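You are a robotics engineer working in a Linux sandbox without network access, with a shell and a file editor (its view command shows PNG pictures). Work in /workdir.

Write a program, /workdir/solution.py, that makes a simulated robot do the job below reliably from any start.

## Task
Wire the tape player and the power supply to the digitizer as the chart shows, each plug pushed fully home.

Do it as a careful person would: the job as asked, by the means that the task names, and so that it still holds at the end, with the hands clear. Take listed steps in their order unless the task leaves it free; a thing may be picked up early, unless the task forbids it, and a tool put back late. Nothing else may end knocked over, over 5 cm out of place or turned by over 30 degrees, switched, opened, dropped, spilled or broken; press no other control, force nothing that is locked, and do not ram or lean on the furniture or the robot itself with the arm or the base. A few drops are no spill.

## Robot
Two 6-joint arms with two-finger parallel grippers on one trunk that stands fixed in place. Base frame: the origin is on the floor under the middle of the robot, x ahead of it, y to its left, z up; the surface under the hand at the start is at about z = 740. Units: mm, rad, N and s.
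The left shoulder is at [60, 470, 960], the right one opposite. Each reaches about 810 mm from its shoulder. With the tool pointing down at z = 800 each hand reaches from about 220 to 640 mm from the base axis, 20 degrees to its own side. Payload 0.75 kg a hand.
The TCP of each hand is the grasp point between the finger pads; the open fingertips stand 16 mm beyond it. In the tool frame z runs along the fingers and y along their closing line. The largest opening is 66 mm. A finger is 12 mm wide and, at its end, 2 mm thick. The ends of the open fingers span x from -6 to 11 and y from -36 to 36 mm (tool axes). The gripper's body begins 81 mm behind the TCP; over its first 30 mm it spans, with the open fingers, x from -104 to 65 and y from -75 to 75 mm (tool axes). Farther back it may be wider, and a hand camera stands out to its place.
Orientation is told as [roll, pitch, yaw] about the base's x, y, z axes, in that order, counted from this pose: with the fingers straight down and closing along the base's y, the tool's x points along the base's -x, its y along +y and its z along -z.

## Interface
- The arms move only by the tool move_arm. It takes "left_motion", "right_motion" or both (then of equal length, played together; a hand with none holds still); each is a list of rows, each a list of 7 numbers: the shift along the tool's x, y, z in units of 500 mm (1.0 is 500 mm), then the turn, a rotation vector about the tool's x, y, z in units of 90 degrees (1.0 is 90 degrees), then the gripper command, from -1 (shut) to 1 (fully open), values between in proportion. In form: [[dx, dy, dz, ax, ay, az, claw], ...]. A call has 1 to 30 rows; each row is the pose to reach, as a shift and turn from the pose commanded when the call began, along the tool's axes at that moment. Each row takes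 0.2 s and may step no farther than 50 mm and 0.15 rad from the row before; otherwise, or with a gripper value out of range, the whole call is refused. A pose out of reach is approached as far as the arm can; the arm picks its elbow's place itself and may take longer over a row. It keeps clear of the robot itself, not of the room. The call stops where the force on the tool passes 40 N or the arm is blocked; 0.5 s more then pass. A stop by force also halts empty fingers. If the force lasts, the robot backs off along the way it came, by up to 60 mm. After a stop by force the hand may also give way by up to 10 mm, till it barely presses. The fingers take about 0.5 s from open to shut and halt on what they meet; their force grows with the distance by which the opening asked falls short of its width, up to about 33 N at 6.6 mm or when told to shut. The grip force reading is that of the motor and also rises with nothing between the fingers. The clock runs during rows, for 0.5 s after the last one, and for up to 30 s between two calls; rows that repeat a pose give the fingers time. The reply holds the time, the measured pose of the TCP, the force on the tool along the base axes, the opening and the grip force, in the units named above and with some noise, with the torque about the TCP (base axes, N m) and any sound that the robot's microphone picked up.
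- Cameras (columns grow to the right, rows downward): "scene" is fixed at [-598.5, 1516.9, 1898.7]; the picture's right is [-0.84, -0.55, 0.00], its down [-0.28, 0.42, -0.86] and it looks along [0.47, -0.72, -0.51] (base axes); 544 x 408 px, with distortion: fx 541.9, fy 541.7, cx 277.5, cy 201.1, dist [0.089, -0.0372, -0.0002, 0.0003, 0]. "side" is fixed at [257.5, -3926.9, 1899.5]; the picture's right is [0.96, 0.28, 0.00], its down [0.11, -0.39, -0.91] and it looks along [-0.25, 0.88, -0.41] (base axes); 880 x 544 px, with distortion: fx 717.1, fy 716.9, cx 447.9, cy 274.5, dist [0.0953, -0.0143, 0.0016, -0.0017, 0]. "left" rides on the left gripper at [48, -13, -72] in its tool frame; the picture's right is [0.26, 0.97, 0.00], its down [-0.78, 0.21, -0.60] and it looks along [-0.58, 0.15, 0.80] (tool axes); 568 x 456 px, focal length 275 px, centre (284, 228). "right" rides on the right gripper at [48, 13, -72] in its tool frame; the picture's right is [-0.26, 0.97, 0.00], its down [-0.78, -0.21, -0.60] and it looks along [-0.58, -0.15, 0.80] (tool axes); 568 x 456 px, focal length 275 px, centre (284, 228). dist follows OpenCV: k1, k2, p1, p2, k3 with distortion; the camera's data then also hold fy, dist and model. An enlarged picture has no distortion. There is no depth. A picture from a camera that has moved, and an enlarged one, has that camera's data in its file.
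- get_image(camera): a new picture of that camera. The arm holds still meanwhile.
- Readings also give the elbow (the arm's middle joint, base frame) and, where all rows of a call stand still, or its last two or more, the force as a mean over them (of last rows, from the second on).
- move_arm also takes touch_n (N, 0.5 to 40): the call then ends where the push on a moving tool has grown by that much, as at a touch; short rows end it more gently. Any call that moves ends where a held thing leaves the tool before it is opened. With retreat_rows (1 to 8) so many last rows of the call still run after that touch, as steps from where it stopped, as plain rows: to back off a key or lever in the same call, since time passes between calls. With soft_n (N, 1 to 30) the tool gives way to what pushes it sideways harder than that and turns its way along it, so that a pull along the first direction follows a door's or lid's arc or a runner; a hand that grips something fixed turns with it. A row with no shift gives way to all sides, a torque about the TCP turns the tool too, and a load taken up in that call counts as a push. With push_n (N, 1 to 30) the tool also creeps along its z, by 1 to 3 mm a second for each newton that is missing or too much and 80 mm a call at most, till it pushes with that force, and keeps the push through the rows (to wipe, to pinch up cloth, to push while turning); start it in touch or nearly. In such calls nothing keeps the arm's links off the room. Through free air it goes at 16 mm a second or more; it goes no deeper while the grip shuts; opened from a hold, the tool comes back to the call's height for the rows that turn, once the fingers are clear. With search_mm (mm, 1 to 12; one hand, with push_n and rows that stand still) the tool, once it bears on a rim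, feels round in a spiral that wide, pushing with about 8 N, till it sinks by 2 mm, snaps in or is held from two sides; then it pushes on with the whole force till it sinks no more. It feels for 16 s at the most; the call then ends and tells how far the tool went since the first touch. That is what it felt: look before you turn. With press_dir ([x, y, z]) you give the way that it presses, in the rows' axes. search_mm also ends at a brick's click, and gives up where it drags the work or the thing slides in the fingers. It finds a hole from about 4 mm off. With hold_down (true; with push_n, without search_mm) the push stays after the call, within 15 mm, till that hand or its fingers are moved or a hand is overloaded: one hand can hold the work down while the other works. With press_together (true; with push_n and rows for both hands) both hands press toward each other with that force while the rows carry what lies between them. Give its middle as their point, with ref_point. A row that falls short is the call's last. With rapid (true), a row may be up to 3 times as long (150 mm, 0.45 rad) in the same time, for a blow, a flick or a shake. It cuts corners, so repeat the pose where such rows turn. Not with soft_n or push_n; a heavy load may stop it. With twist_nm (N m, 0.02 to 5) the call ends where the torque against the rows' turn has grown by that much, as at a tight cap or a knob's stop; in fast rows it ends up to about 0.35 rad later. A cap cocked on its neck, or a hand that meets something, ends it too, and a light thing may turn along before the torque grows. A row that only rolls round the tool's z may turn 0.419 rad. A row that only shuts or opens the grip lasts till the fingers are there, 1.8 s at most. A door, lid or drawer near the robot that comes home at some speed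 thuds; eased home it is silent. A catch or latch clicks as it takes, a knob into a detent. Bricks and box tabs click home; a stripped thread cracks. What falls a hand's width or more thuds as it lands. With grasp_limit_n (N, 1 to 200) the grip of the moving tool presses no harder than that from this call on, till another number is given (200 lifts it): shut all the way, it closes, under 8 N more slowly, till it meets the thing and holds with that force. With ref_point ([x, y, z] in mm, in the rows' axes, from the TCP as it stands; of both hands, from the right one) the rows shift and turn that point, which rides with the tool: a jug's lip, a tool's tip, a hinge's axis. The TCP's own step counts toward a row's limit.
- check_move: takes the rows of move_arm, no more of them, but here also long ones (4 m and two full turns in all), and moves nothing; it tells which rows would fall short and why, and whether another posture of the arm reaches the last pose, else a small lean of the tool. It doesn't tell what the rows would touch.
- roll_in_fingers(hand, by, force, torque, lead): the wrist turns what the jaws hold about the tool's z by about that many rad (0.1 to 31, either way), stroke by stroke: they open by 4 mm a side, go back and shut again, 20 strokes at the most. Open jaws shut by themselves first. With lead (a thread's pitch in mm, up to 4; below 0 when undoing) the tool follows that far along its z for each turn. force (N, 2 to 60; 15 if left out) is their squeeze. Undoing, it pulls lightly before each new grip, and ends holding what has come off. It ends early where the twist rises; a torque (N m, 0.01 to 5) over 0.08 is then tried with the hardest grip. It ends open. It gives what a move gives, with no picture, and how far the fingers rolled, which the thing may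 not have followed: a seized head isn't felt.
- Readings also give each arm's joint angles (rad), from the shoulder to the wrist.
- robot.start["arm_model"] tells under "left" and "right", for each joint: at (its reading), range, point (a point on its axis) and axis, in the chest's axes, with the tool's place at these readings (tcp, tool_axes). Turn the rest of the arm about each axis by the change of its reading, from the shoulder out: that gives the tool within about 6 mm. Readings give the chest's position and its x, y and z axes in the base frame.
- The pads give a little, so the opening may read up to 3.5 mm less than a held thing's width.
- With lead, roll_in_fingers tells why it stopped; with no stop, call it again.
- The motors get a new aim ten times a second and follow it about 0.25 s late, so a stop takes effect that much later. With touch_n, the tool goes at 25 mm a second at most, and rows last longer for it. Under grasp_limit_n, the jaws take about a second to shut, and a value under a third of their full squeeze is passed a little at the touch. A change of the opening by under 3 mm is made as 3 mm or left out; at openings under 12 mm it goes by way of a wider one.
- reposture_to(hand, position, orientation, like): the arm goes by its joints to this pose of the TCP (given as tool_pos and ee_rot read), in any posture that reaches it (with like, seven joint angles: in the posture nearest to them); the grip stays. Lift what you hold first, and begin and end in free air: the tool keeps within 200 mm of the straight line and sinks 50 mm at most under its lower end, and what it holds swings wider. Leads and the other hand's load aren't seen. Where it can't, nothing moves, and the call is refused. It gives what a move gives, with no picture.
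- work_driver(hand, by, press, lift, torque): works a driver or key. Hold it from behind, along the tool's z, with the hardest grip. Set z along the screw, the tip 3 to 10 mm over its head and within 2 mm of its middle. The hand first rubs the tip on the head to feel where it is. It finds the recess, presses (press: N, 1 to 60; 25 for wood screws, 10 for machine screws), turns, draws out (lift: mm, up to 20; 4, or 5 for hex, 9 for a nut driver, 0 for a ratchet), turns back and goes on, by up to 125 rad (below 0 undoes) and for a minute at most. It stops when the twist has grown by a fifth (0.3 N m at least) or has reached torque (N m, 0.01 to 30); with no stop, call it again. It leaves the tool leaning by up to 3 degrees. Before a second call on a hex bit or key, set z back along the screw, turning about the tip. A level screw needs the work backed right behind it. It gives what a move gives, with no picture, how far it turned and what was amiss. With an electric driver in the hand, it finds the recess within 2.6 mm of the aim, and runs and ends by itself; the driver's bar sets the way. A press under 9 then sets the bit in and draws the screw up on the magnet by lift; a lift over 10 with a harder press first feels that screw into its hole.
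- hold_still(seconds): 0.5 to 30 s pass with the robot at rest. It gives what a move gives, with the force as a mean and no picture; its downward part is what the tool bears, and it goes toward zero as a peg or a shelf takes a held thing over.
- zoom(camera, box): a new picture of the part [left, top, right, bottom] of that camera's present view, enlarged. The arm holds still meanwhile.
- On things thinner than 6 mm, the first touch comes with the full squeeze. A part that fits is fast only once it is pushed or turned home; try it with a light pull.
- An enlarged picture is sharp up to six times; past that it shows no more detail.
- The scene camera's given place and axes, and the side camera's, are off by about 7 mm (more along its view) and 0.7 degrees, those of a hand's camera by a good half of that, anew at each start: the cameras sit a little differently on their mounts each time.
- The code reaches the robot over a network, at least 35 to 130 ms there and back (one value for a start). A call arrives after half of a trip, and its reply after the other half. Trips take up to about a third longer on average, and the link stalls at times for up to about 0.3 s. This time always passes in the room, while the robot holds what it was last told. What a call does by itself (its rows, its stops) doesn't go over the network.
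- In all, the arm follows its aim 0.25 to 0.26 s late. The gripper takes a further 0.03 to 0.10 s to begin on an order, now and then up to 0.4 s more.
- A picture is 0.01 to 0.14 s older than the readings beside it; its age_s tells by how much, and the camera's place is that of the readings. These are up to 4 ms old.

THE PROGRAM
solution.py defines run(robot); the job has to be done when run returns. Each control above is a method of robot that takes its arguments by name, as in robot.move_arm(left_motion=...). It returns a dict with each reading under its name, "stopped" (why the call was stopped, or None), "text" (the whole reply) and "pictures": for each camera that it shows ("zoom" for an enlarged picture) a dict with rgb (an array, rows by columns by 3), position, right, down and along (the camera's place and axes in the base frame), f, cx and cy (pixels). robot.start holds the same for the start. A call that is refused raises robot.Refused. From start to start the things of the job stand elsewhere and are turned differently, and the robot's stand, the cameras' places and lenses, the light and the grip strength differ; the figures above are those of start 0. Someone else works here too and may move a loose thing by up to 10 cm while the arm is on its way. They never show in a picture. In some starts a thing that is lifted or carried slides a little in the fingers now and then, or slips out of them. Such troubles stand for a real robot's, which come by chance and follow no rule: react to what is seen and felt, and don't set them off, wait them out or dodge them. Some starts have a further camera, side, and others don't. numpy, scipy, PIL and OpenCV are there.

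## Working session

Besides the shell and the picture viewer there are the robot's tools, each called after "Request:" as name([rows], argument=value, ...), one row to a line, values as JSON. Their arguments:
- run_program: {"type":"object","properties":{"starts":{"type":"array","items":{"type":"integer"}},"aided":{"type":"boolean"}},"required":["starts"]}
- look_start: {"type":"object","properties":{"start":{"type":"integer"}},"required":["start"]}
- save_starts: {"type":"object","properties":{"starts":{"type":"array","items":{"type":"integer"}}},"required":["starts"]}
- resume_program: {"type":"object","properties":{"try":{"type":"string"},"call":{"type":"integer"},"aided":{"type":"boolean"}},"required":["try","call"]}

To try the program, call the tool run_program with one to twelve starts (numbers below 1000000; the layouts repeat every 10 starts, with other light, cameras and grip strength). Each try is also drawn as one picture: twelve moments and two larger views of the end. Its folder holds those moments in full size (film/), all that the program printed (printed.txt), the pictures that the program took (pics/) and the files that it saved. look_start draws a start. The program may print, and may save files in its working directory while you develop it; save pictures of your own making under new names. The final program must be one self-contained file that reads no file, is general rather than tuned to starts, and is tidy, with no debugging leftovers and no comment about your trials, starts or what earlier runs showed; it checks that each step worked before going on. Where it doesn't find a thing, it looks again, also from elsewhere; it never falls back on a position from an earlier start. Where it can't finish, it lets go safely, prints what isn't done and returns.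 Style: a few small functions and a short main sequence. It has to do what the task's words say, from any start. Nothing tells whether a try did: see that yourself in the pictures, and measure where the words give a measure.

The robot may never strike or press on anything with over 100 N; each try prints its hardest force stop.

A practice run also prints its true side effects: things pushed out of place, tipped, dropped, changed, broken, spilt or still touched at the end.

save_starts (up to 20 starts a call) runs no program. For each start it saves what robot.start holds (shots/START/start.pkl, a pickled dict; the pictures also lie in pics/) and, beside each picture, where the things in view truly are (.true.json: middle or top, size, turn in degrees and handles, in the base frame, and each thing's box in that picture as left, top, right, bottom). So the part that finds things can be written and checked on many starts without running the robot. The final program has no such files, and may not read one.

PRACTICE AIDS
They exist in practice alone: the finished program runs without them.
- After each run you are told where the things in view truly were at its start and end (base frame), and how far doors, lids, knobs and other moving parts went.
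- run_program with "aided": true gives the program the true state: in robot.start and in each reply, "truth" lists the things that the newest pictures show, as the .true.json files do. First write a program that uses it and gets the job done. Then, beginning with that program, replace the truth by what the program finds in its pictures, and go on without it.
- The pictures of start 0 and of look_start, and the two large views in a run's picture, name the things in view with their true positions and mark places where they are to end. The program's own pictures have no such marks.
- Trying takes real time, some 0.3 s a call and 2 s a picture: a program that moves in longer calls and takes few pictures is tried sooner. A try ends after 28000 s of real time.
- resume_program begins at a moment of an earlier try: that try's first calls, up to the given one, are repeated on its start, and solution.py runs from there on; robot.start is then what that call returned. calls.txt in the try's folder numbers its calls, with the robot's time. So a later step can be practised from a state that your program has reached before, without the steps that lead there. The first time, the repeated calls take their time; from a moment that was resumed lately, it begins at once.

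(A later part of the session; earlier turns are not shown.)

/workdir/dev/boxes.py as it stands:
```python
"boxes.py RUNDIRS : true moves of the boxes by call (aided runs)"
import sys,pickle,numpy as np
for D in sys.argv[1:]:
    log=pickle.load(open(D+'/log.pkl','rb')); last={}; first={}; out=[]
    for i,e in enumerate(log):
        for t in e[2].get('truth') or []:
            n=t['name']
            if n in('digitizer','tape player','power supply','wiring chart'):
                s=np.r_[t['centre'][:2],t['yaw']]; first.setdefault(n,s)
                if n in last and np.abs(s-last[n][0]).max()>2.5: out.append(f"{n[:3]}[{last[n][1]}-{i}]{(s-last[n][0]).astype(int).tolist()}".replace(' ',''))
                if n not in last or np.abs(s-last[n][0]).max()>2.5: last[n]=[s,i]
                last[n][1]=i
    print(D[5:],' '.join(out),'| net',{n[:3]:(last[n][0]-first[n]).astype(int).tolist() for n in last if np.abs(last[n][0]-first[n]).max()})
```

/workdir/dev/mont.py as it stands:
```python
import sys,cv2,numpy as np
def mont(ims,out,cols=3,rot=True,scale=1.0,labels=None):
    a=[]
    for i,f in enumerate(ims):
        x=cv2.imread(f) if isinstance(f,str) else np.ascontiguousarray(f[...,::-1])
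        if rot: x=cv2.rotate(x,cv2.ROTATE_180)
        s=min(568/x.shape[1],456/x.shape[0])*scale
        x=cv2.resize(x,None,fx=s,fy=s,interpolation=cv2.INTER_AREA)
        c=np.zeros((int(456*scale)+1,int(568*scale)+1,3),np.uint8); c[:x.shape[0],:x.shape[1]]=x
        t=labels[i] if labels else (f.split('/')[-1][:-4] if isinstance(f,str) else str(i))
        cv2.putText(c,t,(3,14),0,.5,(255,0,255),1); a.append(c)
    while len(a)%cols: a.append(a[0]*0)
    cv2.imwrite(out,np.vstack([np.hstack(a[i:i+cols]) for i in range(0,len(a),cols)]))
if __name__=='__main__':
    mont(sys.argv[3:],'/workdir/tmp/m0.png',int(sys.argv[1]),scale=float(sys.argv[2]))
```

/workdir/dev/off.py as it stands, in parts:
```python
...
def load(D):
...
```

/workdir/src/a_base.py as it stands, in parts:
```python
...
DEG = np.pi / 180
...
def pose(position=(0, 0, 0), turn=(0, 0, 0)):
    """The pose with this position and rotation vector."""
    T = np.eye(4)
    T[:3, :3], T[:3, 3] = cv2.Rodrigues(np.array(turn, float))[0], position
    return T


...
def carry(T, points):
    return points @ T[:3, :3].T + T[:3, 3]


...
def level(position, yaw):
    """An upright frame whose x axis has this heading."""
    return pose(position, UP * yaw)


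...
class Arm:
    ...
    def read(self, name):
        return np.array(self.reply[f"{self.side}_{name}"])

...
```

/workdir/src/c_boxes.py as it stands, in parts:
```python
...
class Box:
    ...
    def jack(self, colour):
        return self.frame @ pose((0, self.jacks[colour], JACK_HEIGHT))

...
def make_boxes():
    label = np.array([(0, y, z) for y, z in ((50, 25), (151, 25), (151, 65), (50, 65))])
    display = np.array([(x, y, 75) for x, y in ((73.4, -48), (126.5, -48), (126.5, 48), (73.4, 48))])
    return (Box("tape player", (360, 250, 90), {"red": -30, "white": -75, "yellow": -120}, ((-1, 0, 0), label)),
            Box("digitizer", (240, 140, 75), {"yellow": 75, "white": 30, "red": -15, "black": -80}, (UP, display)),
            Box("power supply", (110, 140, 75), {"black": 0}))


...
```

```bash
cd /workdir; cat src/d_plugs.py; cat dev/hook.py; cat dev/nn.py; ls dev tmp | head -120
```

```text
# ---------------------------------------------------------------- the plugs

PLUG_BODY = [(0, 6.47), (-27.5, 6.47), (-28.2, 5.7), (-28.2, 4.15), (-38.2, 2.92), (-38.2, 2), (-46, 2)]
PHONO_PIN, BARREL_PIN = [(14.2, 0), (14.2, .6), (12.2, 1.6), (0, 1.6)], [(9.5, 0), (9.5, 1.2), (8, 2.55), (0, 2.55)]
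MIDDLE = np.array([-14., 0, 0])


class Plug:
    """A plug. Its frame lies in the middle of its body's front, with x along the pin."""

    def __init__(self, colour, frame, pin_shows=True):
        self.colour, self.frame, self.crowded, self.covered = colour, frame, False, False
        pin = (BARREL_PIN if colour == "black" else PHONO_PIN) if pin_shows else [(0, 0)]
        self.profile = np.array(pin + PLUG_BODY, float)
        self.pin = self.profile[0, 0]

    def middle(self):
        return carry(self.frame, MIDDLE)

    def outline(self, eye):
        """The silhouette: lines along the cones of the profile, and arcs of its rims."""
        rows, turns = [], np.linspace(0, 2 * np.pi, 36, endpoint=False)
        outward = np.c_[0 * turns, np.cos(turns), np.sin(turns)]
        sides = unit(np.diff(self.profile[:-2], axis=0))[:, ::-1] * (1, -1)
        for (x, r), (x1, r1), normal in zip(self.profile, self.profile[1:], sides):
            cosine = (r * normal[1] + (x - eye[0]) * normal[0]) / max(normal[1] * np.hypot(*eye[1:]), 1e-6)
            for sign in (-1, 1) if abs(cosine) < 1 and x - x1 > 1.5 else ():
                turn = heading(eye[1:]) + sign * np.arccos(cosine)
                a, b = ((u, v * np.cos(turn), v * np.sin(turn)) for u, v in ((x, r), (x1, r1)))
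                rows += [np.r_[row[:6], .25 if x > 0 else .1] for row in segment(a, b, (UP, UP), 0, 1.2)]
        for (x, r), before, after in zip(self.profile[1:], sides, sides[1:]):
            points = r * outward + (x, 0, 0)
            facing = [((eye - points) * (n[1] * outward + (n[0], 0, 0))).sum(axis=1) > 0 for n in (before, after)]
            rim = np.c_[points, np.cross((1, 0, 0), outward), np.full(len(turns), .25 if x > 0 else .1)]
            if before[0] * after[1] > before[1] * after[0]:
                rows += list(rim[facing[0] != facing[1]][::1 if r > 3.3 else 3])
        rows = np.array(rows)
        ray = rows[:, None, :3] + unit(eye - rows[:, :3])[:, None] * np.arange(1, 30, 1.5)[:, None]
        radius = np.interp(-ray[..., 0], -self.profile[:, 0], self.profile[:, 1], 0, 0)
        rows = rows[(np.hypot(ray[..., 1], ray[..., 2]) > radius - .15).all(axis=1)]
        return rows[:, :3], rows[:, 3:6], rows[:, 6]

    def fit_in(self, view, guess, play, clear=None):
        """The best fit from near a guess; it is tried farther afield only if it is poor."""
        reach, best = 2 * view.f / np.linalg.norm(guess[:3, 3] - view.camera()[:3, 3]), None
        for shift in ((0, 0, 0), (-1, 0, 0), (1, 0, 0), (0, -1, 0), (0, 1, 0), (-2, 0, 0), (2, 0, 0)):
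            fit = Fit(view, self.outline, guess @ pose(shift * play[:3]), play, reach, clear)
            best = fit if best is None or fit.count > best.count else best
            if best.quality > .85:
                break
        return best

    def hull(self):
        turns = np.arange(12) * np.pi / 6
        return np.array([(x, r * np.cos(a), r * np.sin(a)) for x, r in self.profile for a in turns])


def patch(xs, ys):
    return np.array([(x, y, 0) for x in xs for y in ys], float)


def ramp(values, low, high):
    return np.clip((values - low) / (high - low), 0, 1)


# Patches round a plug's middle, and how much its colour there counts for or against a plug.
PLUG_PATTERN = [(patch(range(-11, 13, 3), (-4.5, 4.5)), .7), (patch(range(-36, -15, 2), (0,)), .3),
                (patch(range(-12, 13, 5), (-11, 11)), -.5), (patch(range(-30, -18, 3), (-7, 7)), -.3),
                (patch(range(19, 27, 2), (-5.5, 5.5)), -.3), (patch((32, 36), range(-6, 7, 3)), -.6)]
CABLE_PATTERN = [(patch(range(-12, 13, 3), (0,)), 1), (patch(range(-10, 11, 4), (-6, 6)), -1)]
BESIDE_PLUG = patch(range(-13, 8, 2), (-14, -12, -10, 10, 12, 14))
ON_PLUG = patch(range(-14, 13, 2), (-2, 0, 2))
BESIDE_CABLE = patch(range(-12, 13, 3), (-15, -12, -9, -7, 7, 9, 12, 15))
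PLANK_FRONT, PLANK_BOTTOM, PLANK_TOP = 183., 770., 837.


def lead_colours(rgb, valid):
    """How much each pixel of a picture of the table has each lead's colour, from 0 to 1."""
    r, g, b = np.moveaxis(np.log(rgb + np.float32(4)), -1, 0)
    shades, known = np.dstack([g - 3.5, g - r, g - b]), valid[::4, ::4]
    small = np.clip(shades[::4, ::4] * (60, 150, 150) + 128.5, 0, 255).astype(np.uint8)
    small[~known] = np.median(small[known], axis=0) if known.any() else 0
    table = (cv2.resize(np.float32(cv2.medianBlur(small, 15)), rgb.shape[1::-1]) - 128) / np.float32((60, 150, 150))
    light, cyan, yellow = np.moveaxis(shades - table, -1, 0)
    grey = ramp(cyan - yellow, .04, .13)
    colours = {"black": np.maximum(grey * ramp(-light, 0, .25), ramp(np.minimum(cyan, yellow) - light, .8, 1.2)),
               "yellow": ramp(yellow, .15, .5) * ramp(cyan, -.4, -.2),
               "white": grey * ramp(light, -.25, -.05),
               "red": ramp(-cyan, .2, .5)}
    return {colour: amount * valid for colour, amount in colours.items()}


class Plan:
    """A view of the table redrawn as seen from above, one pixel a mm, sorted by the leads' colours."""

    def __init__(self, view, table, boxes):
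        self.view, self.height = view, table + PLUG_RADIUS
        eye = view.camera()[:3, 3]
        above = eye[2] - self.height
        corners = view.on_level(view.size * np.array([(0, 0), (0, 1), (1, 0), (1, 1)]), self.height)[:, :2]
        self.origin, end = np.clip([corners.min(axis=0), corners.max(axis=0)], eye[:2] - 450, eye[:2] + 450)
        x, y = np.meshgrid(*map(np.arange, self.origin, end + 8))
        self.points = np.dstack([x, y, 0 * x + self.height])
        pixels = view.project(self.points)
        hidden = view.cover([solid for box in boxes for solid in [box.body(1)] + box.plug_bodies()])
        self.valid = sample(view.clear * (1 - hidden), pixels, cv2.INTER_NEAREST) > 0
        self.valid &= np.linalg.norm(self.points - eye, axis=2) < 1.8 * above
        for z in (PLANK_BOTTOM, PLANK_TOP):
            self.valid &= x + (eye[0] - x) * (z - self.height) / above > PLANK_FRONT
        self.rgb = sample(cv2.GaussianBlur(view.rgb, (0, 0), .3 + view.f / above / 3), pixels)
        self.colours = lead_colours(self.rgb, self.valid)
        self.clutter = np.max(list(self.colours.values()), axis=0)

    def at(self, image, points):
        """The mean of an image over each of these sets of points."""
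        pixels = points.reshape(-1, points.shape[-2], 3)[..., :2] - self.origin
        return sample(np.asarray(image, np.float32), pixels).mean(axis=1)

    def sees(self, places, margin):
        return self.at(self.valid, places[:, None] + patch(*[(-margin, 0, margin)] * 2)) > .99

    def match(self, colour, pattern, places, yaws):
        """How well a pattern fits at each of these headings and places, up to 1."""
        scores = 0
        for points, weight in pattern:
            image = np.where(self.valid, self.colours[colour], weight < 0) - np.float32(weight < 0)
            means = [self.at(image, places[:, None] + carry(level((0, 0, 0), yaw), points)) for yaw in yaws]
            scores = scores + weight * (np.array(means) + (weight < 0))
        return scores

    def guesses(self, colour):
        """Frames where the patches of this colour have the shape of a plug, and how well."""
        thick = cv2.blur(self.colours[colour], (9, 9)) > .6
        count, labels = cv2.connectedComponents(thick.astype(np.uint8))
        yaws = np.arange(0, 360, 6) * DEG
        for places in (self.points[labels == i] for i in range(1, count)):
            scores = self.match(colour, PLUG_PATTERN, places, yaws) if 25 < len(places) < 2500 else np.zeros(1)
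            if scores.max() > .55:
                k = scores.max(axis=1).argmax()
                yield level(places[scores[k] > scores.max() - .03].mean(axis=0), yaws[k]) @ pose(-MIDDLE), scores.max()

    def fit_lying(self, plug):
        """The fit of a plug that lies flat or, if that is poor, with one end up."""
        fits = []
        for tilt in np.array([0, 20, -15]) * DEG:
            middle = self.view.on_level(self.view.project(plug.middle()), self.height + 20 * abs(tilt))
            guess = level(middle, heading(plug.frame[:3, 0])) @ pose(turn=(0, tilt, 0)) @ pose(-MIDDLE)
            fits.append(plug.fit_in(self.view, guess, spread((3, 2, 2), (1, 5, 6))))
            if fits[-1].quality > .8 or not fits[0].count:
                break
        return max(fits, key=lambda fit: fit.count)

    def resting(self, plug, frame):
        """A fitted frame made level if it nearly is, and set on the table along the line of sight if it nearly touches."""
        tilt = -np.arcsin(frame[2, 0])
        turn = level((0, 0, 0), heading(frame[:3, 0])) @ pose(turn=(0, tilt * (abs(tilt) > 8 * DEG), 0))
        lowest = self.height - PLUG_RADIUS - carry(turn, plug.hull()[:-12] - MIDDLE)[:, 2].min()
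        middle = carry(frame, MIDDLE)
        if middle[2] < lowest + 3:
            middle = self.view.on_level(self.view.project(middle), lowest)
        return pose(middle) @ turn @ pose(-MIDDLE)

    def plugs(self, colour, known=()):
        """The plugs of this colour that lie in view; the known ones are also sought by their edges alone."""
        found = []
        for frame, score in [*self.guesses(colour), *((plug.frame, .6) for plug in known)]:
            plug = Plug(colour, frame)
            if any(np.linalg.norm(plug.middle() - other.middle()) < 14 for other in found):
                continue
            fit = self.fit_lying(plug)
            if fit.count > 35 and fit.quality > max(.55, 1.35 - score):
                plug.frame = self.resting(plug, fit.pose())
                around = level(self.view.on_level(self.view.project(plug.middle()), self.height), heading(plug.frame[:3, 0]))
                plug.crowded = self.at(self.clutter > .7, carry(around, BESIDE_PLUG))[0] > .04
                plug.covered = plug.crowded and self.at(self.colours[colour] < .4, carry(around, ON_PLUG))[0] > .08
                found.append(plug)
        return found

    def is_free(self, frame, beside):
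        return self.at(self.clutter > .7, carry(frame, beside))[0] < .03

    def cables(self, colour, plugs):
        """Frames on this colour's cable and on its plugs, x along them, where they lie free enough to be pinched."""
        places, yaws, found = self.points[self.colours[colour] > .7][::2], np.arange(0, 180, 6) * DEG, []
        if 0 < len(places) < 20000:
            scores = self.match(colour, CABLE_PATTERN, places, yaws)
            for j in np.argsort(-scores.max(axis=0))[:(scores.max(axis=0) > .8).sum()]:
                if all(np.linalg.norm(places[j] - other[:3, 3]) > 12 for other in found):
                    found.append(level(places[j], yaws[scores[:, j].argmax()]))
        found = [frame for frame in found if self.is_free(frame, BESIDE_CABLE)]
        for frame in found:
            frame[:2, 3] = self.view.on_level(self.view.project(frame[:3, 3]), self.height - PLUG_RADIUS + 2)[:2]
        on_plugs = [plug.frame @ pose((x, 0, 0)) for plug in plugs for x in (-7, -16, -25, -34)]
        return found + [frame for frame in on_plugs if self.is_free(frame, BESIDE_PLUG + (2.5, 0, 0))]


# ======== development hooks
import pickle as _pickle, traceback as _tb, zlib as _zlib, time as _time
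np.set_printoptions(precision=1, suppress=True, linewidth=220, legacy="1.25")
_LOG, _FITS, _NOTES, _CELLS = [], [], [], []


def note(*a, fit=None, quiet=False):
    def f(x):
        if isinstance(x, (float, np.floating)): return round(float(x), 2)
        if isinstance(x, (list, tuple)): return type(x)(f(y) for y in x)
        return x
    if fit is not None and fit.count: _FITS.append((len(_LOG) - 1, fit.relative, fit.points, fit.good))
    if not quiet: _NOTES.append(" ".join([f"[{len(_LOG) - 1}]"] + [" ".join(str(f(x)).replace("array", "").split()) for x in a]))


class _Spy:
    def __init__(self, robot):
        self._r, self.start, self.Refused = robot, robot.start, robot.Refused
        _LOG.append(("start", {}, robot.start))

    def __getattr__(self, name):
        def call(**k):
            o = getattr(self._r, name)(**k)
            c = _CELLS[-1] if _CELLS else None
            kept = dict(o, pictures={n: dict(p, rgb=cv2.imencode(".jpg", p["rgb"][..., ::-1], [cv2.IMWRITE_JPEG_QUALITY, 97, cv2.IMWRITE_JPEG_SAMPLING_FACTOR, cv2.IMWRITE_JPEG_SAMPLING_FACTOR_444])[1]) for n, p in (o.get("pictures") or {}).items()})
            _LOG.append((name, k, kept, c and dict(arms=[(a.offset.copy(), a.mount.copy(), a.aim.copy()) for a in c.arms], sag=[a.sag.copy() for a in c.arms], table=c.table, stand=c.arms[0].stand.copy(), boxes=[None if b.frame is None else b.frame.copy() for b in c.boxes], filled=[set(b.filled) for b in c.boxes], plugs=[(p.colour, p.frame, (p.crowded, p.covered)) for p in c.plugs])))
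            if o.get("stopped"): note("!!", name, o.get("stopped"))
            if o.get("heard"): note("heard", o.get("heard"))
            return o
        return call


_cell_init = Cell.__init__
def _init(self, robot):
    _cell_init(self, robot); _CELLS.append(self)
Cell.__init__ = _init
_run = run


def run(robot):
    try:
        _run(_Spy(robot))
    except Exception:
        _NOTES.append(_tb.format_exc()); raise
    finally:
        _pickle.dump(_LOG, open("log.pkl", "wb")); _pickle.dump(_FITS, open("fits.pkl", "wb"))
        open("notes.txt", "w").write("\n".join(_NOTES) + f"\ncpu {_time.process_time():.0f} s, {sum(e[0] in ('zoom', 'get_image') for e in _LOG)} pictures\n")
"compact notes: nn.py RUNDIR [from [to]]"
import sys,re
L=open(sys.argv[1]+'/notes.txt').read().split('\n'); a=int(sys.argv[2]) if len(sys.argv)>2 else 0; b=int(sys.argv[3]) if len(sys.argv)>3 else 1e9
out=[];cur=''
for l in L:
    m=re.match(r'\[(\d+)\] (\S+)(.*)',l)
    if not m: out.append(cur); cur=l[:150]; continue
    i,k,r=int(m[1]),m[2],m[3]
    if not a<=i<=b or k in('saw','STEP'): continue
    num=lambda s:[float(x) for x in re.findall(r'-?\d+\.?\d*(?:e-?\d+)?',s)]
    if k=='tip':
        v=num(r); cur+=f' {v[0]:.1f}'+(f'({v[1]:.0f},{v[2]:.0f})' if max(abs(v[1]),abs(v[2]))>1.3 and v[0]>-6 else '')+(f'<{v[5]:.0f}>' if abs(v[5])>1.6 else '')
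    elif k=='push': v=num(r); cur+=f' p{v[0]:.0f}'+(f'd{v[1]:.0f}' if v[1] else '')+f':{v[2]:.1f}'+(f'({v[3]:.0f},{v[4]:.0f})' if max(abs(v[3]),abs(v[4]))>2 else '')
    elif k=='heard': cur+=r.upper()
    elif k=='back': v=num(r); cur+=f' back{v[0]:.0f}@{v[1]:.0f}'
    elif k=='held': v=num(r); cur+=f' h{v[2]:.1f}'
    elif k=='steady': v=num(r); cur+=f' STEADY{r.split()[0][0]}({v[0]:.0f},{v[1]:.0f},{v[2]:.0f};F{v[5]:.0f})'
    elif k=='roll': cur+=f' roll{num(r)[0]:.0f}'
    elif k=='find':
        v=num(r); cur+=' find'+(f'({v[0]:.0f},{v[1]},{v[2]},d={v[3]:.0f},{v[4]:.0f})' if v[1]<.7 or max(abs(v[3]),abs(v[4]))>3 else '')
    elif k=='gap': v=num(r); cur+=f' gap[{r.split()[0][:3]} {re.search("red|white|yellow|black",r)[0][0]}]{-v[4]:.1f}'+(f'q{v[3]}' if v[3]<.7 else '')
    elif k in('JOB','PULL','calibration','TRIAL'): out.append(cur); cur=f'[{i}] {k} '+re.sub(r'(\d)\.\d*',r'\1',r.replace('746.7','')).strip()
    else: cur+=f' |[{i}] {k}{r[:70]}|'
out.append(cur); print('\n'.join(o for o in out if o))
dev:
band.py
base0.py
boxes.py
build.sh
bx1.py
cal1.py
cal2.py
carve.py
det1.py
fitarm.py
fits.py
hook.py
idq.py
ins.py
lay.py
mont.py
moves.py
nn.py
off.py
pl1.py
planv.py
plot.py
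pushes.py
reach.py
rect.py
resume.py
sfm.py
short.py
stiff.py
t1.py
trace.py
x1.py
x2.py
x3.py
x4.py
x5.py

tmp:
a1.py
a2.py
a3.py
a4.py
a5.py
a6.py
band.npy
cal1.pkl
cal1b.py
cal3.py
cal9.pkl
cr.py
e.py
e1.py
e10.py
e11.py
e12.py
e15.py
e16.py
e17.py
e2.py
e3.py
e4.py
e5.py
e6.py
e7.py
e8.py
e9.py
exp_build.py
g.py
held.pkl
layouts.pkl
m0.png
m1.png
m2.png
p14.py
r2.py
sfm0.pkl
src_014
src_020
src_029
t.py
t10.py
t11.py
t12.py
t13.py
t14.py
t15.py
t16.py
t17.py
t3.py
t4.py
t5.py
t6.py
t7.py
t8.py
t9.py
```

View /workdir/start0/pics/000_scene.png

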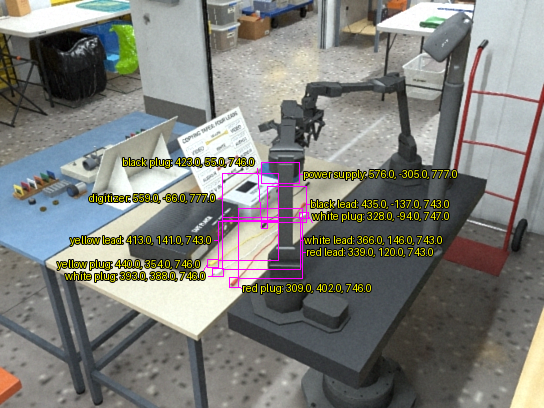

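```bash
cd /workdir; ls runs | tail -8; tail -2 runs/033_start9/notes.txt; tail -3 runs/033_start9/calls.txt | cut -c1-200; tail -2 runs/033_start8/notes.txt;  tail -2 runs/033_start8/calls.txt | cut -c1-200; cat dev/lay.py | head -40; cat dev/planv.py; cat dev/off.py; python3 dev/nn.py runs/033_start9
```

```text
027_start8
028_start8
029_start8
030_start8
031_start8
032_start8
033_start8
033_start9
[682] gap power supply black 77 0.75 87 0.99 [ 0.8 0.1 -0. 0. -5.6 -0.1]
cpu 82 s, 217 pictures
682 1212.1 s zoom
683 1216.1 s move_arm
684 1216.9 s reposture_to
[984] TROUBLE row 7 steps farther than a row can; nothing moved
cpu 100 s, 344 pictures
985 1640.6 s move_arm
986 1641.5 s reposture_to
"true layouts, for planning offline"
def layout(s):
    T=[]
    src=[json.load(open(f)) for f in glob.glob(f'/workdir/shots/{s}/pics/*.true.json')+glob.glob(f'/workdir/shots/{s+10}/pics/*.true.json')]
    src=[t for d in src for t in (d if isinstance(d,list) else d.get('things',d))]
    log=pickle.load(open(f'/workdir/runs/008_start{s}/log.pkl','rb'))
    for t in src+all_truth(log):
        if not any(u['name']==t['name'] and np.linalg.norm(np.subtract(u['centre'],t['centre']))<20 for u in T): T.append(t)
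    return T
if __name__=='__main__':
    L={s:layout(s) for s in range(10)}
    pickle.dump(L,open('/workdir/tmp/layouts.pkl','wb'))
    ims=[]
    for s,T in L.items():
        im=np.full((520,620,3),200,np.uint8); P=lambda p:(int(310-p[1]*.5),int(480-p[0]*.5))
        cv2.rectangle(im,P((180,600)),P((-60,-600)),(90,90,90),-1)
        for y in (-309,309): cv2.circle(im,P((60,y)),6,(0,0,0),-1)
        for t in T:
            n=t['name']; col={'yellow':(0,200,255),'white':(255,255,255),'red':(0,0,255),'black':(0,0,0)}.get(n.split()[0],(120,60,0))
            if n.endswith('lead'): continue
            F=level(t['centre'],t['yaw']*DEG)
            if n.endswith('plug'):
                lead=[u for u in T if u['name']==n.split()[0]+' lead'][0]; d=F[:3,1]*np.sign(F[:3,1]@(np.array(t['centre'])-lead['centre']))
                c=np.array(t['centre']); cv2.arrowedLine(im,P(c-26*d),P(c+26*d),col,3,tipLength=.3)
                o=[u for u in T if u['name']==n and u is not t]
                if o: cv2.line(im,P(c),P(o[0]['centre']),col,1)
            else:
                cv2.polylines(im,[np.array([P(carry(F,np.array([a*t['size'][0]/2,b*t['size'][1]/2,0]))) for a,b in((1,1),(1,-1),(-1,-1),(-1,1))])],True,col,2)
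        cv2.putText(im,str(s),(5,20),0,.7,(255,0,255),2); ims.append(im)
        print(s,sum(t['name'].endswith('plug') for t in T),[(t['name'][:4],[int(v) for v in t['centre'][:2]],t['yaw']+90) for t in T if not t['name'].endswith(('plug','lead'))])
    ims+=[im*0]*2
    cv2.imwrite('/workdir/tmp/m0.png',cv2.resize(np.vstack([np.hstack(ims[i:i+4]) for i in (0,4,8)]),None,fx=.8,fy=.8,interpolation=cv2.INTER_AREA))
# planv.py run:idx ... : view and plan with masks
exec(open('/workdir/dev/off.py').read())
ims=[];labs=[];logs={}
for a in sys.argv[3:]:
    r,i=a.split(':'); D='/workdir/runs/'+r; logs[D]=logs.get(D) or pickle.load(open(D+'/log.pkl','rb'))
    for i in map(int,i.split(',')):
        cell,v=at(D,i,logs[D]); P=Plan(v,cell.table,cell.boxes)
        im=draw(v,s=1); 
        for k,c in zip(P.colours,[(0,0,255),(0,255,0),(0,255,255),(255,0,255)]):
            for ct in cv2.findContours((P.colours[k]>.5).astype(np.uint8),cv2.RETR_LIST,cv2.CHAIN_APPROX_NONE)[0]:
                cv2.polylines(im,[v.project(P.points[ct[:,0,1],ct[:,0,0]]).round().astype(np.int32)],True,c,1)
        for ct in cv2.findContours(P.valid.astype(np.uint8),cv2.RETR_LIST,cv2.CHAIN_APPROX_NONE)[0]:
            cv2.polylines(im,[v.project(P.points[ct[:,0,1],ct[:,0,0]]).round().astype(np.int32)],True,(255,128,0),1)
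        for k in P.colours:
            for p in P.plugs(k): cv2.arrowedLine(im,*[tuple(v.project(carry(p.frame,np.array([x,0,0.]))).astype(int)) for x in(-28,14)],(0,0,0),1)
        ims.append(im); labs.append(f'{r[-6:]}:{i}')
mont(ims,'/workdir/tmp/m0.png',int(sys.argv[1]),scale=float(sys.argv[2]),labels=labs)
"offline helpers: load the program and logged views"
import glob,pickle,sys,types,os,time
sys.path.insert(0,'/workdir/dev')
exec('\n'.join(open(f).read() for f in sorted(glob.glob('/workdir/src/*.py'))))
from mont import mont
def note(*a,**k):
    if VERB: print(*a)
VERB=False
def pic(o):
    p=dict(list(o['pictures'].values())[0])
    if p['rgb'].ndim<3: p['rgb']=np.ascontiguousarray(cv2.imdecode(p['rgb'],1)[...,::-1])
    return p
np.set_printoptions(precision=2,suppress=True,linewidth=200)
def load(D):
    D=D if '/' in D else glob.glob(f'/workdir/runs/{D}_*')[0]
    log=pickle.load(open(D+'/log.pkl','rb')); rob=types.SimpleNamespace(start=log[0][2])
    arms=[Arm(rob,s) for s in ('left','right')]; V=[]
    for i,(n,k,o,*rest) in enumerate(log[1:]):
        if 'left_tool_pos' in o:
            for a in arms: a.reply=o
        if n in('get_image','zoom') and k['camera'] in ('left','right'):
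            a=arms[k['camera']=='right']; v=View(a,pic(o)); v.i=i+1; v.truth=o.get('truth'); v.zoom=n=='zoom'; v.tag=rest; V.append(v)
    return log,arms,V
def draw(v,fits=(),mask=True,s=2):
    im=cv2.resize(v.rgb,None,fx=s,fy=s,interpolation=cv2.INTER_CUBIC)
    if mask: cv2.drawContours(im,cv2.findContours(cv2.resize(v.clear,None,fx=s,fy=s),cv2.RETR_LIST,cv2.CHAIN_APPROX_NONE)[0],-1,(0,255,255),1)
    for f in fits:
        if not f.count: continue
        for p,g in zip(v.pixels(carry(f.relative,f.points)),f.good): cv2.circle(im,tuple(np.round((p+.5)*s*4-2).astype(int)),6,(0,255,0) if g else (255,0,255),-1,cv2.LINE_AA,2)
    return im
import json,re
def restore(log,arms,i=-1):
    st=log[i][3]; boxes=make_boxes()
    for a,(o,m,_) in zip(arms,st['arms']): a.offset,a.mount,a.stand=o,m,st.get('stand',np.eye(4))
    for b,f in zip(boxes,st['boxes']): b.frame=f
    return st['table'],boxes
def all_truth(log):
    T=[]
    for e in log:
        for t in e[2].get('truth') or []:
            if not any(u['name']==t['name'] and np.linalg.norm(np.subtract(u['centre'],t['centre']))<3 for u in T): T.append(t)
    return T

def at(D,i,log=None):
    "cell as it was at call i, and the view of that call"
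    log=log or pickle.load(open(D+'/log.pkl','rb')); cell=Cell(types.SimpleNamespace(start=log[0][2])); st=log[i][3]
    for a,(o,m,aim) in zip(cell.arms,st['arms']): a.offset,a.mount,a.stand,a.aim=o,m,st['stand'],aim; a.reply=[e[2] for e in log[:i+1] if 'left_tool_pos' in e[2]][-1]
    for b,f,fl in zip(cell.boxes,st['boxes'],st['filled']): b.frame,b.filled=f,set(fl)
    cell.table=st['table']
    for c,f,cr in st['plugs']: cell.plugs.append(Plug(c,f)); cell.plugs[-1].crowded,cell.plugs[-1].covered=cr if isinstance(cr,tuple) else (False,False)
    return cell,(View(cell.arms[log[i][1]['camera']=='right'],pic(log[i][2])) if log[i][0] in('zoom','get_image') else None)
[58] calibration 46 2 6 742 find(137,0.86,0.55,d=-52,38)
[83] JOB white [ 385 -215 748] right 24 digitizer find roll0 -14.4 -2.9 -3.0 3.2 6.9 8.2 |[116] swap| gap[dig w]6.6 |[122] AGAIN white digitizer right| gap[dig w]6.6 7.8 STEADYl(1,-2,5;F17) p17:12.0 11.5 SNAP p20:19.4(-3,1) 13.5<6>
[151] JOB white [353 270 748] left 24 tape player find roll10 -12.2 -3.0 3.1 4.6 7.6 p17:10.3 10.1 SNAP p20:14.4 14.0
[185] JOB red [ 293 -238 748] right 24 digitizer find roll0 -14.4 -3.4 3.7 6.4 8.8 STEADYl(-0,-1,5;F18) SNAP p17:13.7 13.6
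[230] JOB black [ 390 -309 748] right 24 power supply |[234] pick 24.0 10.0 0.0| find roll-20 -14.9 -2.8 2.0 4.0 4.9 SNAP p17d2:9.6 9.6
[267] JOB black [428 6 748] right 16 digitizer h0.4 |[282] laying down [ 375. -147.8 748.7] 2.02| |[287] TROUBLE the black plug is not held well|
[290] JOB black [ 397 -145 748] right 24 digitizer find(125,0.8,0.6,d=-25,-26) find roll-10 -14.2 -2.7 2.9 5.1 STEADYl(1,-1,5;F16) p17:8.8 6.7<2> p20:11.6 7.0<4> p20d2:11.0 9.8
[333] JOB red [336 322 748] left 24 tape player |[337] TROUBLE the red plug does not lie as it did|
[347] JOB red [330 248 748] left 24 tape player find(198,0.93,0.25,d=-1,-4) roll10 -14.1 -3.7 3.6 5.3 7.8 p17:9.8 9.6 SNAP p20:13.5 14.0
[381] JOB yellow [386 -29 748] left 24 digitizer find roll-20 -3.4(10,-5) -0.0(3,-1) 2.6 0.8(2,-0) -0.2(3,-2) 0.2(1,1) |[431] laying down [297.2 -88.7 748.7] -25.5| |[432] !! move_arm stopped in row 13 (left hand): the arm was blocked; the comm| |[432] TROUBLE stopped in row 13 (left hand): the arm was blocked; the commanded pos|
[445] JOB yellow [419 307 748] left 24 tape player find roll0 -10.6 -2.7 3.2 4.5 7.9 p17:9.7 9.9 SNAP p20:14.1 14.1
[489] JOB yellow [ 385 -114 748] right 24 digitizer |[491] TROUBLE the yellow plug does not lie as it did|
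[496] PULL yellow [ 385 -115 748] right [378 -66 748] 24 [-101 95 0 ] |[502] pinch 2.3| |[512] drag held back 0.9| |[513] pulled 2.3|
[555] JOB yellow [321 -33 748] right 24 digitizer |[557] TROUBLE the yellow plug does not lie as it did|
[565] PULL yellow [321 -33 748] right [277 0 748] 24 [78 68 0 ] |[577] pinch 2.0| |[586] pulled 2.0|
[592] JOB yellow [372 16 752] right 24 digitizer find(118,0.81,0.64,d=-2,4) roll0 -13.2 -3.3 3.1 7.0 8.2 |[619] swap| gap[dig y]5.0 |[625] AGAIN yellow digitizer left| gap[dig y]5.3 |[636] descended 2.53 [ 0.4 -0.5 1.7]| 8.3 STEADYr(2,-1,3;F20) SNAP p17:15.3 14.1 gap[tap r]0.7 gap[tap w]3.8 |[654] AGAIN white tape player left| gap[tap w]3.7 11.1(1,-5) p17:14.7(2,-5) 14.3(1,-5) gap[tap y]0.4 gap[dig w]1.6 gap[dig r]1.2 gap[dig b]1.4 gap[pow b]-0.8
cpu 82 s, 217 pictures
```

```bash
cd /workdir; cat > tmp/t18.py <<'E'
exec(open('/workdir/dev/off.py').read())
L=pickle.load(open('/workdir/tmp/layouts.pkl','rb'))
ims=[]
for s,T in L.items():
    im=np.full((330,620,3),170,np.uint8); P=lambda p:(int(310-p[1]*.5),int(400-p[0]*.5))
    cv2.line(im,P((183,600)),P((183,-600)),(90,90,90),2)
    boxes=make_boxes(); J={}
    for t in T:
        n=t['name']; col={'yellow':(0,220,255),'white':(255,255,255),'red':(0,0,255),'black':(0,0,0)}.get(n.split()[0],(120,60,0))
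        if n.endswith('lead'): continue
        F=level(t['centre'],t['yaw']*DEG)
        if n.endswith('plug'):
            lead=[u for u in T if u['name']==n.split()[0]+' lead'][0]; d=F[:3,1]*np.sign(F[:3,1]@(np.array(t['centre'])-lead['centre']))
            c=np.array(t['centre']); cv2.arrowedLine(im,P(c-26*d),P(c+26*d),col,3,tipLength=.3)
            o=[u for u in T if u['name']==n and u is not t]
            if o: cv2.line(im,P(c),P(o[0]['centre']),col,1); J[n[:3]]=round(np.linalg.norm(c-o[0]['centre']))
        else:
            cv2.polylines(im,[np.array([P(carry(F,np.array([a*t['size'][0]/2,b*t['size'][1]/2,0]))) for a,b in((1,1),(1,-1),(-1,-1),(-1,1))])],True,col,2)
            for b in boxes:
                if b.name==n:
                    b.frame=level(t['centre'],(t['yaw']+90)*DEG)@pose((-b.depth/2,0,0))
                    for c in b.jacks: cv2.circle(im,P(b.jack(c)[:3,3]),4,{'yellow':(0,220,255),'white':(255,255,255),'red':(0,0,255),'black':(0,0,0)}[c],-1)
    cv2.putText(im,str(s),(5,20),0,.7,(255,0,255),2); ims.append(im)
    sp={c[:3]:round(np.linalg.norm(np.subtract(*[b.jack(c)[:3,3] for b in boxes if c in b.jacks and b.frame is not None]))) for c in ('yellow','white','red','black') if sum(c in b.jacks and b.frame is not None for b in boxes)==2}
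    print(s,'plug dist',J,'jack dist',sp)
ims+=[im*0]*2
cv2.imwrite('/workdir/tmp/m0.png',np.vstack([np.hstack(ims[i:i+3]) for i in (0,3,6,9)]))
E
python3 tmp/t18.py
```

```text
0 plug dist {'yel': 429, 'whi': 486, 'red': 568, 'bla': 384} jack dist {'yel': 143, 'whi': 231, 'red': 321, 'bla': 138}
1 plug dist {'yel': 408, 'whi': 480, 'red': 568, 'bla': 361} jack dist {'yel': 141, 'whi': 231, 'red': 320, 'bla': 121}
2 plug dist {'yel': 428, 'whi': 487, 'red': 568, 'bla': 368} jack dist {'yel': 139, 'whi': 227, 'red': 316, 'bla': 128}
3 plug dist {'yel': 407, 'whi': 488, 'red': 561, 'bla': 380} jack dist {'yel': 145, 'whi': 230, 'red': 318, 'bla': 121}
4 plug dist {'yel': 424, 'whi': 488, 'red': 568, 'bla': 383} jack dist {'yel': 144, 'whi': 232, 'red': 321, 'bla': 139}
5 plug dist {'yel': 428, 'whi': 488, 'red': 568, 'bla': 384} jack dist {'yel': 147, 'whi': 232, 'red': 320, 'bla': 134}
6 plug dist {'yel': 422, 'whi': 487, 'red': 566, 'bla': 382} jack dist {'yel': 146, 'whi': 236, 'red': 326, 'bla': 124}
7 plug dist {'yel': 428, 'whi': 488, 'red': 556, 'bla': 383} jack dist {'yel': 143, 'whi': 233, 'red': 323, 'bla': 138}
8 plug dist {'yel': 428, 'whi': 486, 'red': 552, 'bla': 383} jack dist {'yel': 151, 'whi': 239, 'red': 329, 'bla': 128}
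9 plug dist {'yel': 427, 'whi': 472, 'red': 568, 'bla': 384} jack dist {'yel': 143, 'whi': 232, 'red': 322, 'bla': 132}
```

View /workdir/tmp/m0.png

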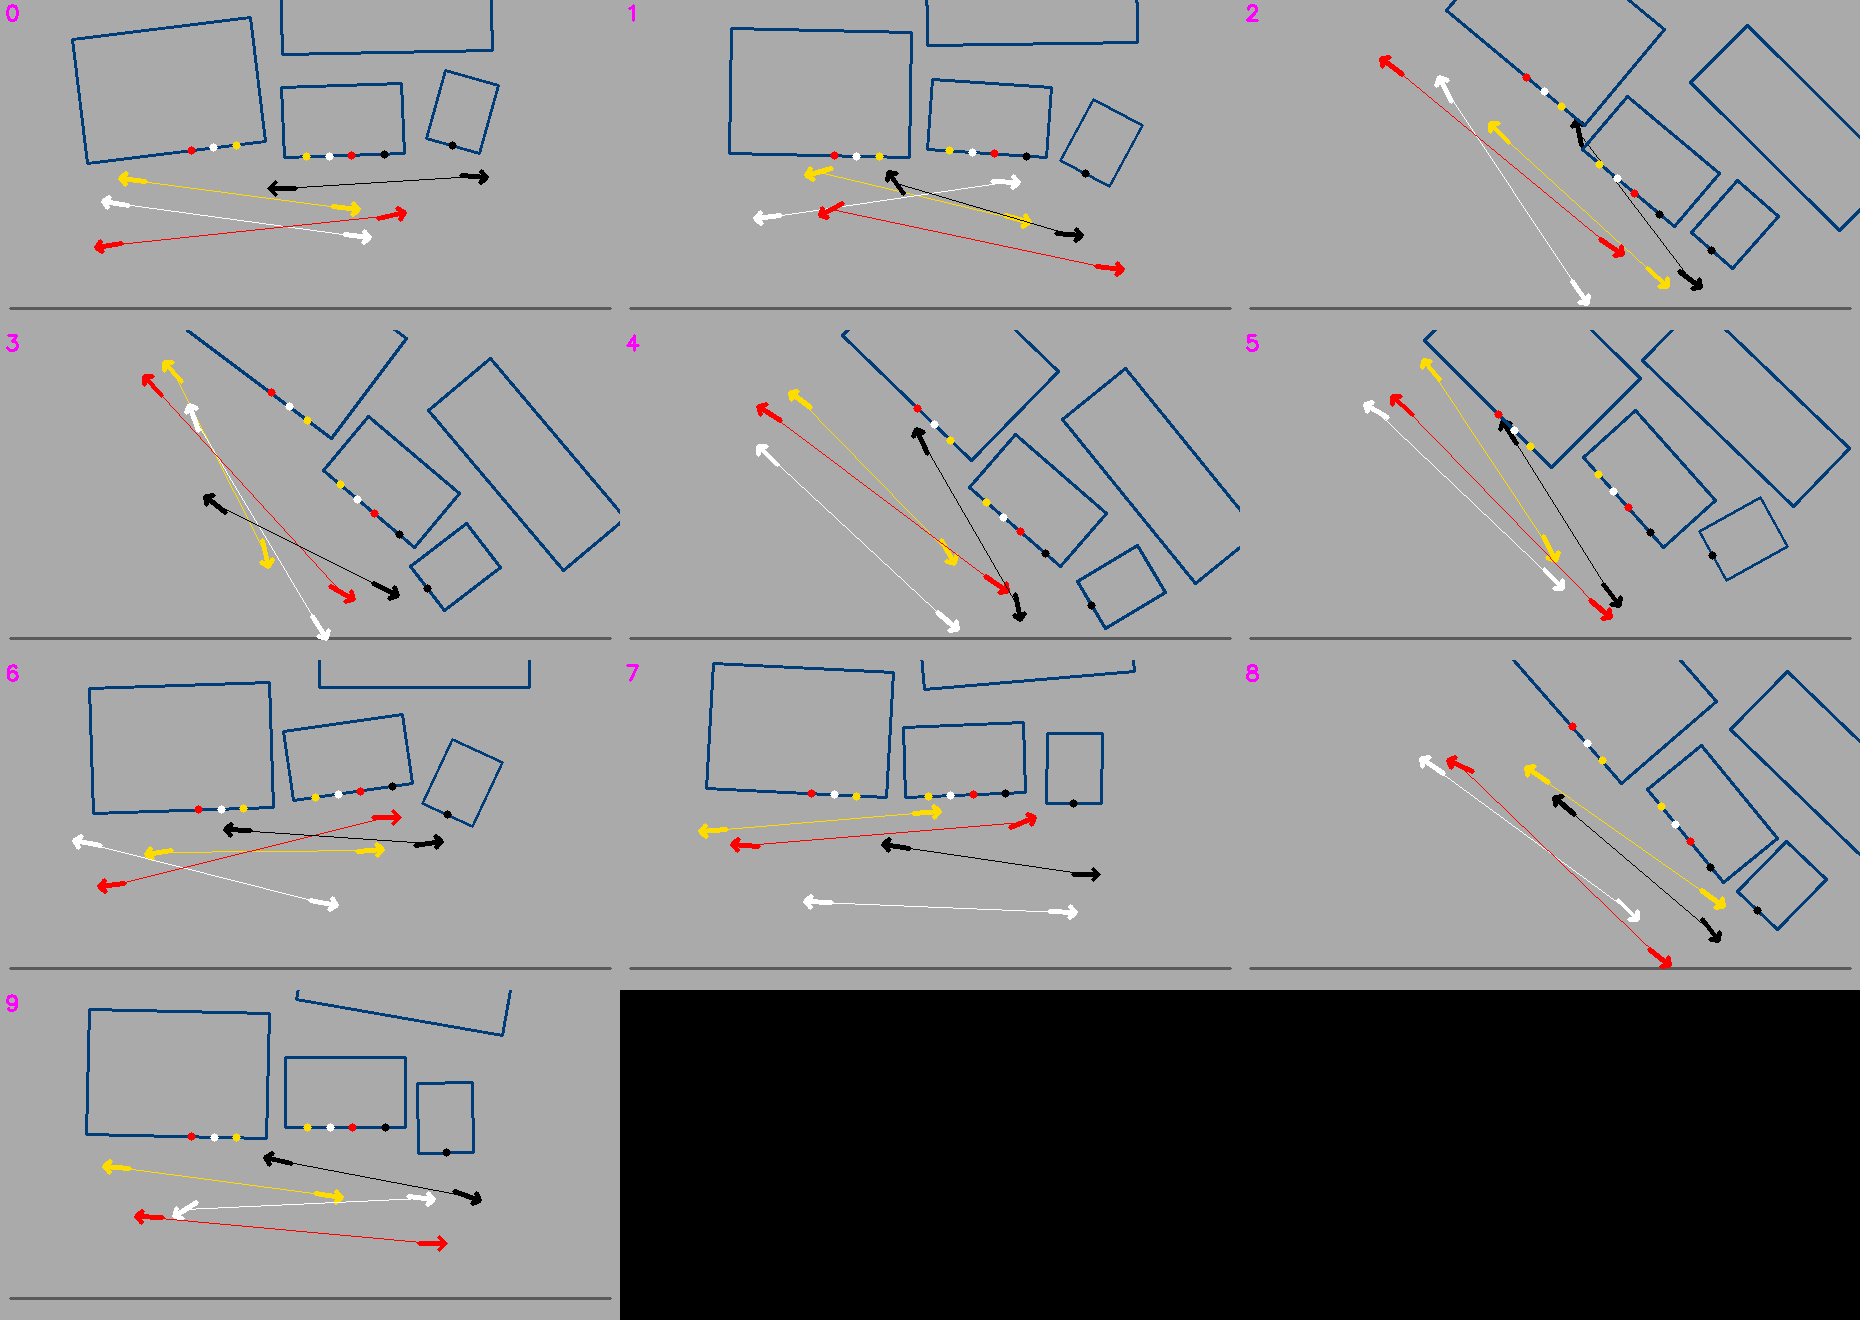

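```bash
cd /workdir; python3 dev/nn.py runs/033_start8 0 760 | cut -c1-900; python3 dev/boxes.py runs/033_start8 | head -40; cat tmp/t17.py
```

```text
[58] calibration 46 2 8 738 find(145,0.91,0.63,d=20,32)
[91] JOB yellow [ 328 -322 745] right 24 digitizer |[95] pick 32.01 0.0 0.0| find roll0 -13.9 -2.8(1,2) -2.5 3.0 8.0 SNAP p17d2:18.3 13.9<4>
[137] JOB black [ 263 -320 745] right 16 power supply find roll-10 -15.0<4> -2.3 3.1 5.2 SNAP p17d2:10.2 10.2
[173] JOB black [381 -84 745] right 16 digitizer find roll0 -14.1 -3.3 2.6 4.6 SNAP p17d2:11.2 10.7
[204] JOB white [ 305 -154 745] right 24 None |[207] pick 24.0 10.0 0.0| |[217] laying down [ 433.3 -108.4 745.3] -223.09|
[236] JOB red [ 210 -216 745] right 16 digitizer |[239] pick 24.0 -20.0 0.0| |[247] descended 2.47 [-0.5 -1.7 1.5]| find roll0 -13.2 -2.0 1.0 3.0 7.8 SNAP p17d2:14.0 13.6
[278] JOB white [ 426 -115 745] right 24 None |[290] laying down [ 336.1 -167.5 745.3] 110.1|
[341] PULL white [ 329 -163 748] right [ 340 -173 745] 24 [-63 -33 0 ] |[348] descended 1.82 [-0.6 0.8 1.2]| |[349] pinch 10.8| |[356] pulled 10.8|
[365] JOB white [ 263 -200 745] right 24 None |[376] laying down [ 316.7 -147.8 745.3] 105.68|
[394] JOB white [ 310 -148 745] right 24 digitizer find roll0 -12.8 -4.1 2.3 7.0 7.7 p17d2:8.6 7.6 -1.6 -1.4 2.6 3.3 3.2 3.1 3.3 p20d2:11.8 5.6<6> -4.4 -4.7 1.3 1.3 1.1 0.9 0.9 -5.1 0.6 0.7 1.0 1.3 2.0 -7.1 -3.2 -0.3 0.0 -0.0 -0.1 0.0 -6.1 -3.1(1,0) -0.6(2,-0) -0.1(1,-0) -0.0 0.0 -0.1 -6.0 -2.8 -0.2 0.8 1.0 1.3 6.5 p20d3:20.2 8.4<11> -2.0(-1,-1) -2.1 -4.3 0.9 0.9 1.7 7.7 p20d4:14.3 9.2<5> 6.2 -4.9(1,0) -5.2(2,0) -4.6 1.6 7.3 p20d6:13.3 7.9<5> 7.7 -2.2(-1,-1) -2.1(-1,-1) -3.2 0.8 1.7 7.3 |[568] gap: box unclear 46 0.64| find gap[dig w]6.3 |[572] AGAIN white digitizer right| gap[dig w]6.2 6.6 7.2 p17d2:12.6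 9.3<3> -2.6 -2.4 1.2 2.1 6.6 7.8 p17d4:11.8 8.7<3> -0.9 -0.7 -3.4 2.3 6.9 7.7 SNAP p20d2:22.8 13.9<10>
[621] JOB red [590 185 748] left 24 None |[625] pick 24.0 -20.0 0.0| |[631] descended 2.12 [ 0.7 -1.1 1.4]| |[633] laying down [511.1 9.9 745.3] -25.11| |[647] TROUBLE no arm can look there|
[647] JOB red [522 -51 745] left 33 None |[649] pick 39.4 20.0 0.0| |[655] descended 5.6 [ 0.7 -1.8 3.8]| |[657] laying down [ 316.7 -167.5 745.3] -94.73|
[670] JOB red [ 318 -145 747] right 16 tape player |[672] pick 24.0 0.0 -0.21| find roll49 -11.5 -4.0 1.2 0.9 0.8 0.6 0.3 -4.6(-0,-2) -3.3 1.7 7.3 p17:9.2 9.1 |[715] TROUBLE row 7 steps farther than a row can; nothing moved| gap[tap r]5.1 |[717] AGAIN red tape player right| gap[tap r]5.2 9.1 p17:9.7 9.4 |[730] TROUBLE row 7 steps farther than a row can; nothing moved| gap[tap r]5.2 |[732] AGAIN red tape player right| gap[tap r]5.0 8.8 p17:9.4 9.6 |[745] TROUBLE row 7 steps farther than a row can; nothing moved| gap[tap r]5.2 |[747] AGAIN red tape player right| gap[tap r]5.2 |[756] descended 2.74 [0.4 0.8 1.9]| 8.4 p17:9.8
cpu 100 s, 344 pictures
033_start8 dig[436-437][6,-9,-2] dig[512-513][6,-10,-1] dig[531-532][2,-4,0] dig[548-549][3,-3,0] dig[596-597][2,-4,-1] dig[610-611][4,-8,-2] | net {'dig': [23, -38, -6]}
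exec(open('/workdir/dev/off.py').read())
L=pickle.load(open('/workdir/tmp/layouts.pkl','rb'))
log=pickle.load(open('/workdir/runs/008_start0/log.pkl','rb'))
for s,T in L.items():
    cell=Cell(types.SimpleNamespace(start=log[0][2])); t0=time.time()
    for b in cell.boxes:
        t=[t for t in T if t['name']==b.name][0]; b.frame=level((*t['centre'][:2],740),(t['yaw']+90)*DEG)@pose((-b.depth/2,0,0))
    out=''
    for box,colour in [(cell.digitizer,c) for c in cell.digitizer.jacks]+[(cell.supply,'black')]:
        box.filled={colour}; out+=f' | {box.name[0]}{colour[0]}'
        for arm,w in grips_in_jack(cell,box,colour).items():
            o=way_to_steady(cell,arm,w.q,box,colour); h=cell.other(arm)
            out+=f' {arm.side[0]}{w.cost:.0f}:'+('-' if not o else '(%d,%d)'%tuple(carry(inv(box.frame)@h.tool_at(o[1]),FINGERTIP)[:2].round()))
        box.filled=set()
    print(s,out,round(time.time()-t0),flush=True)
```

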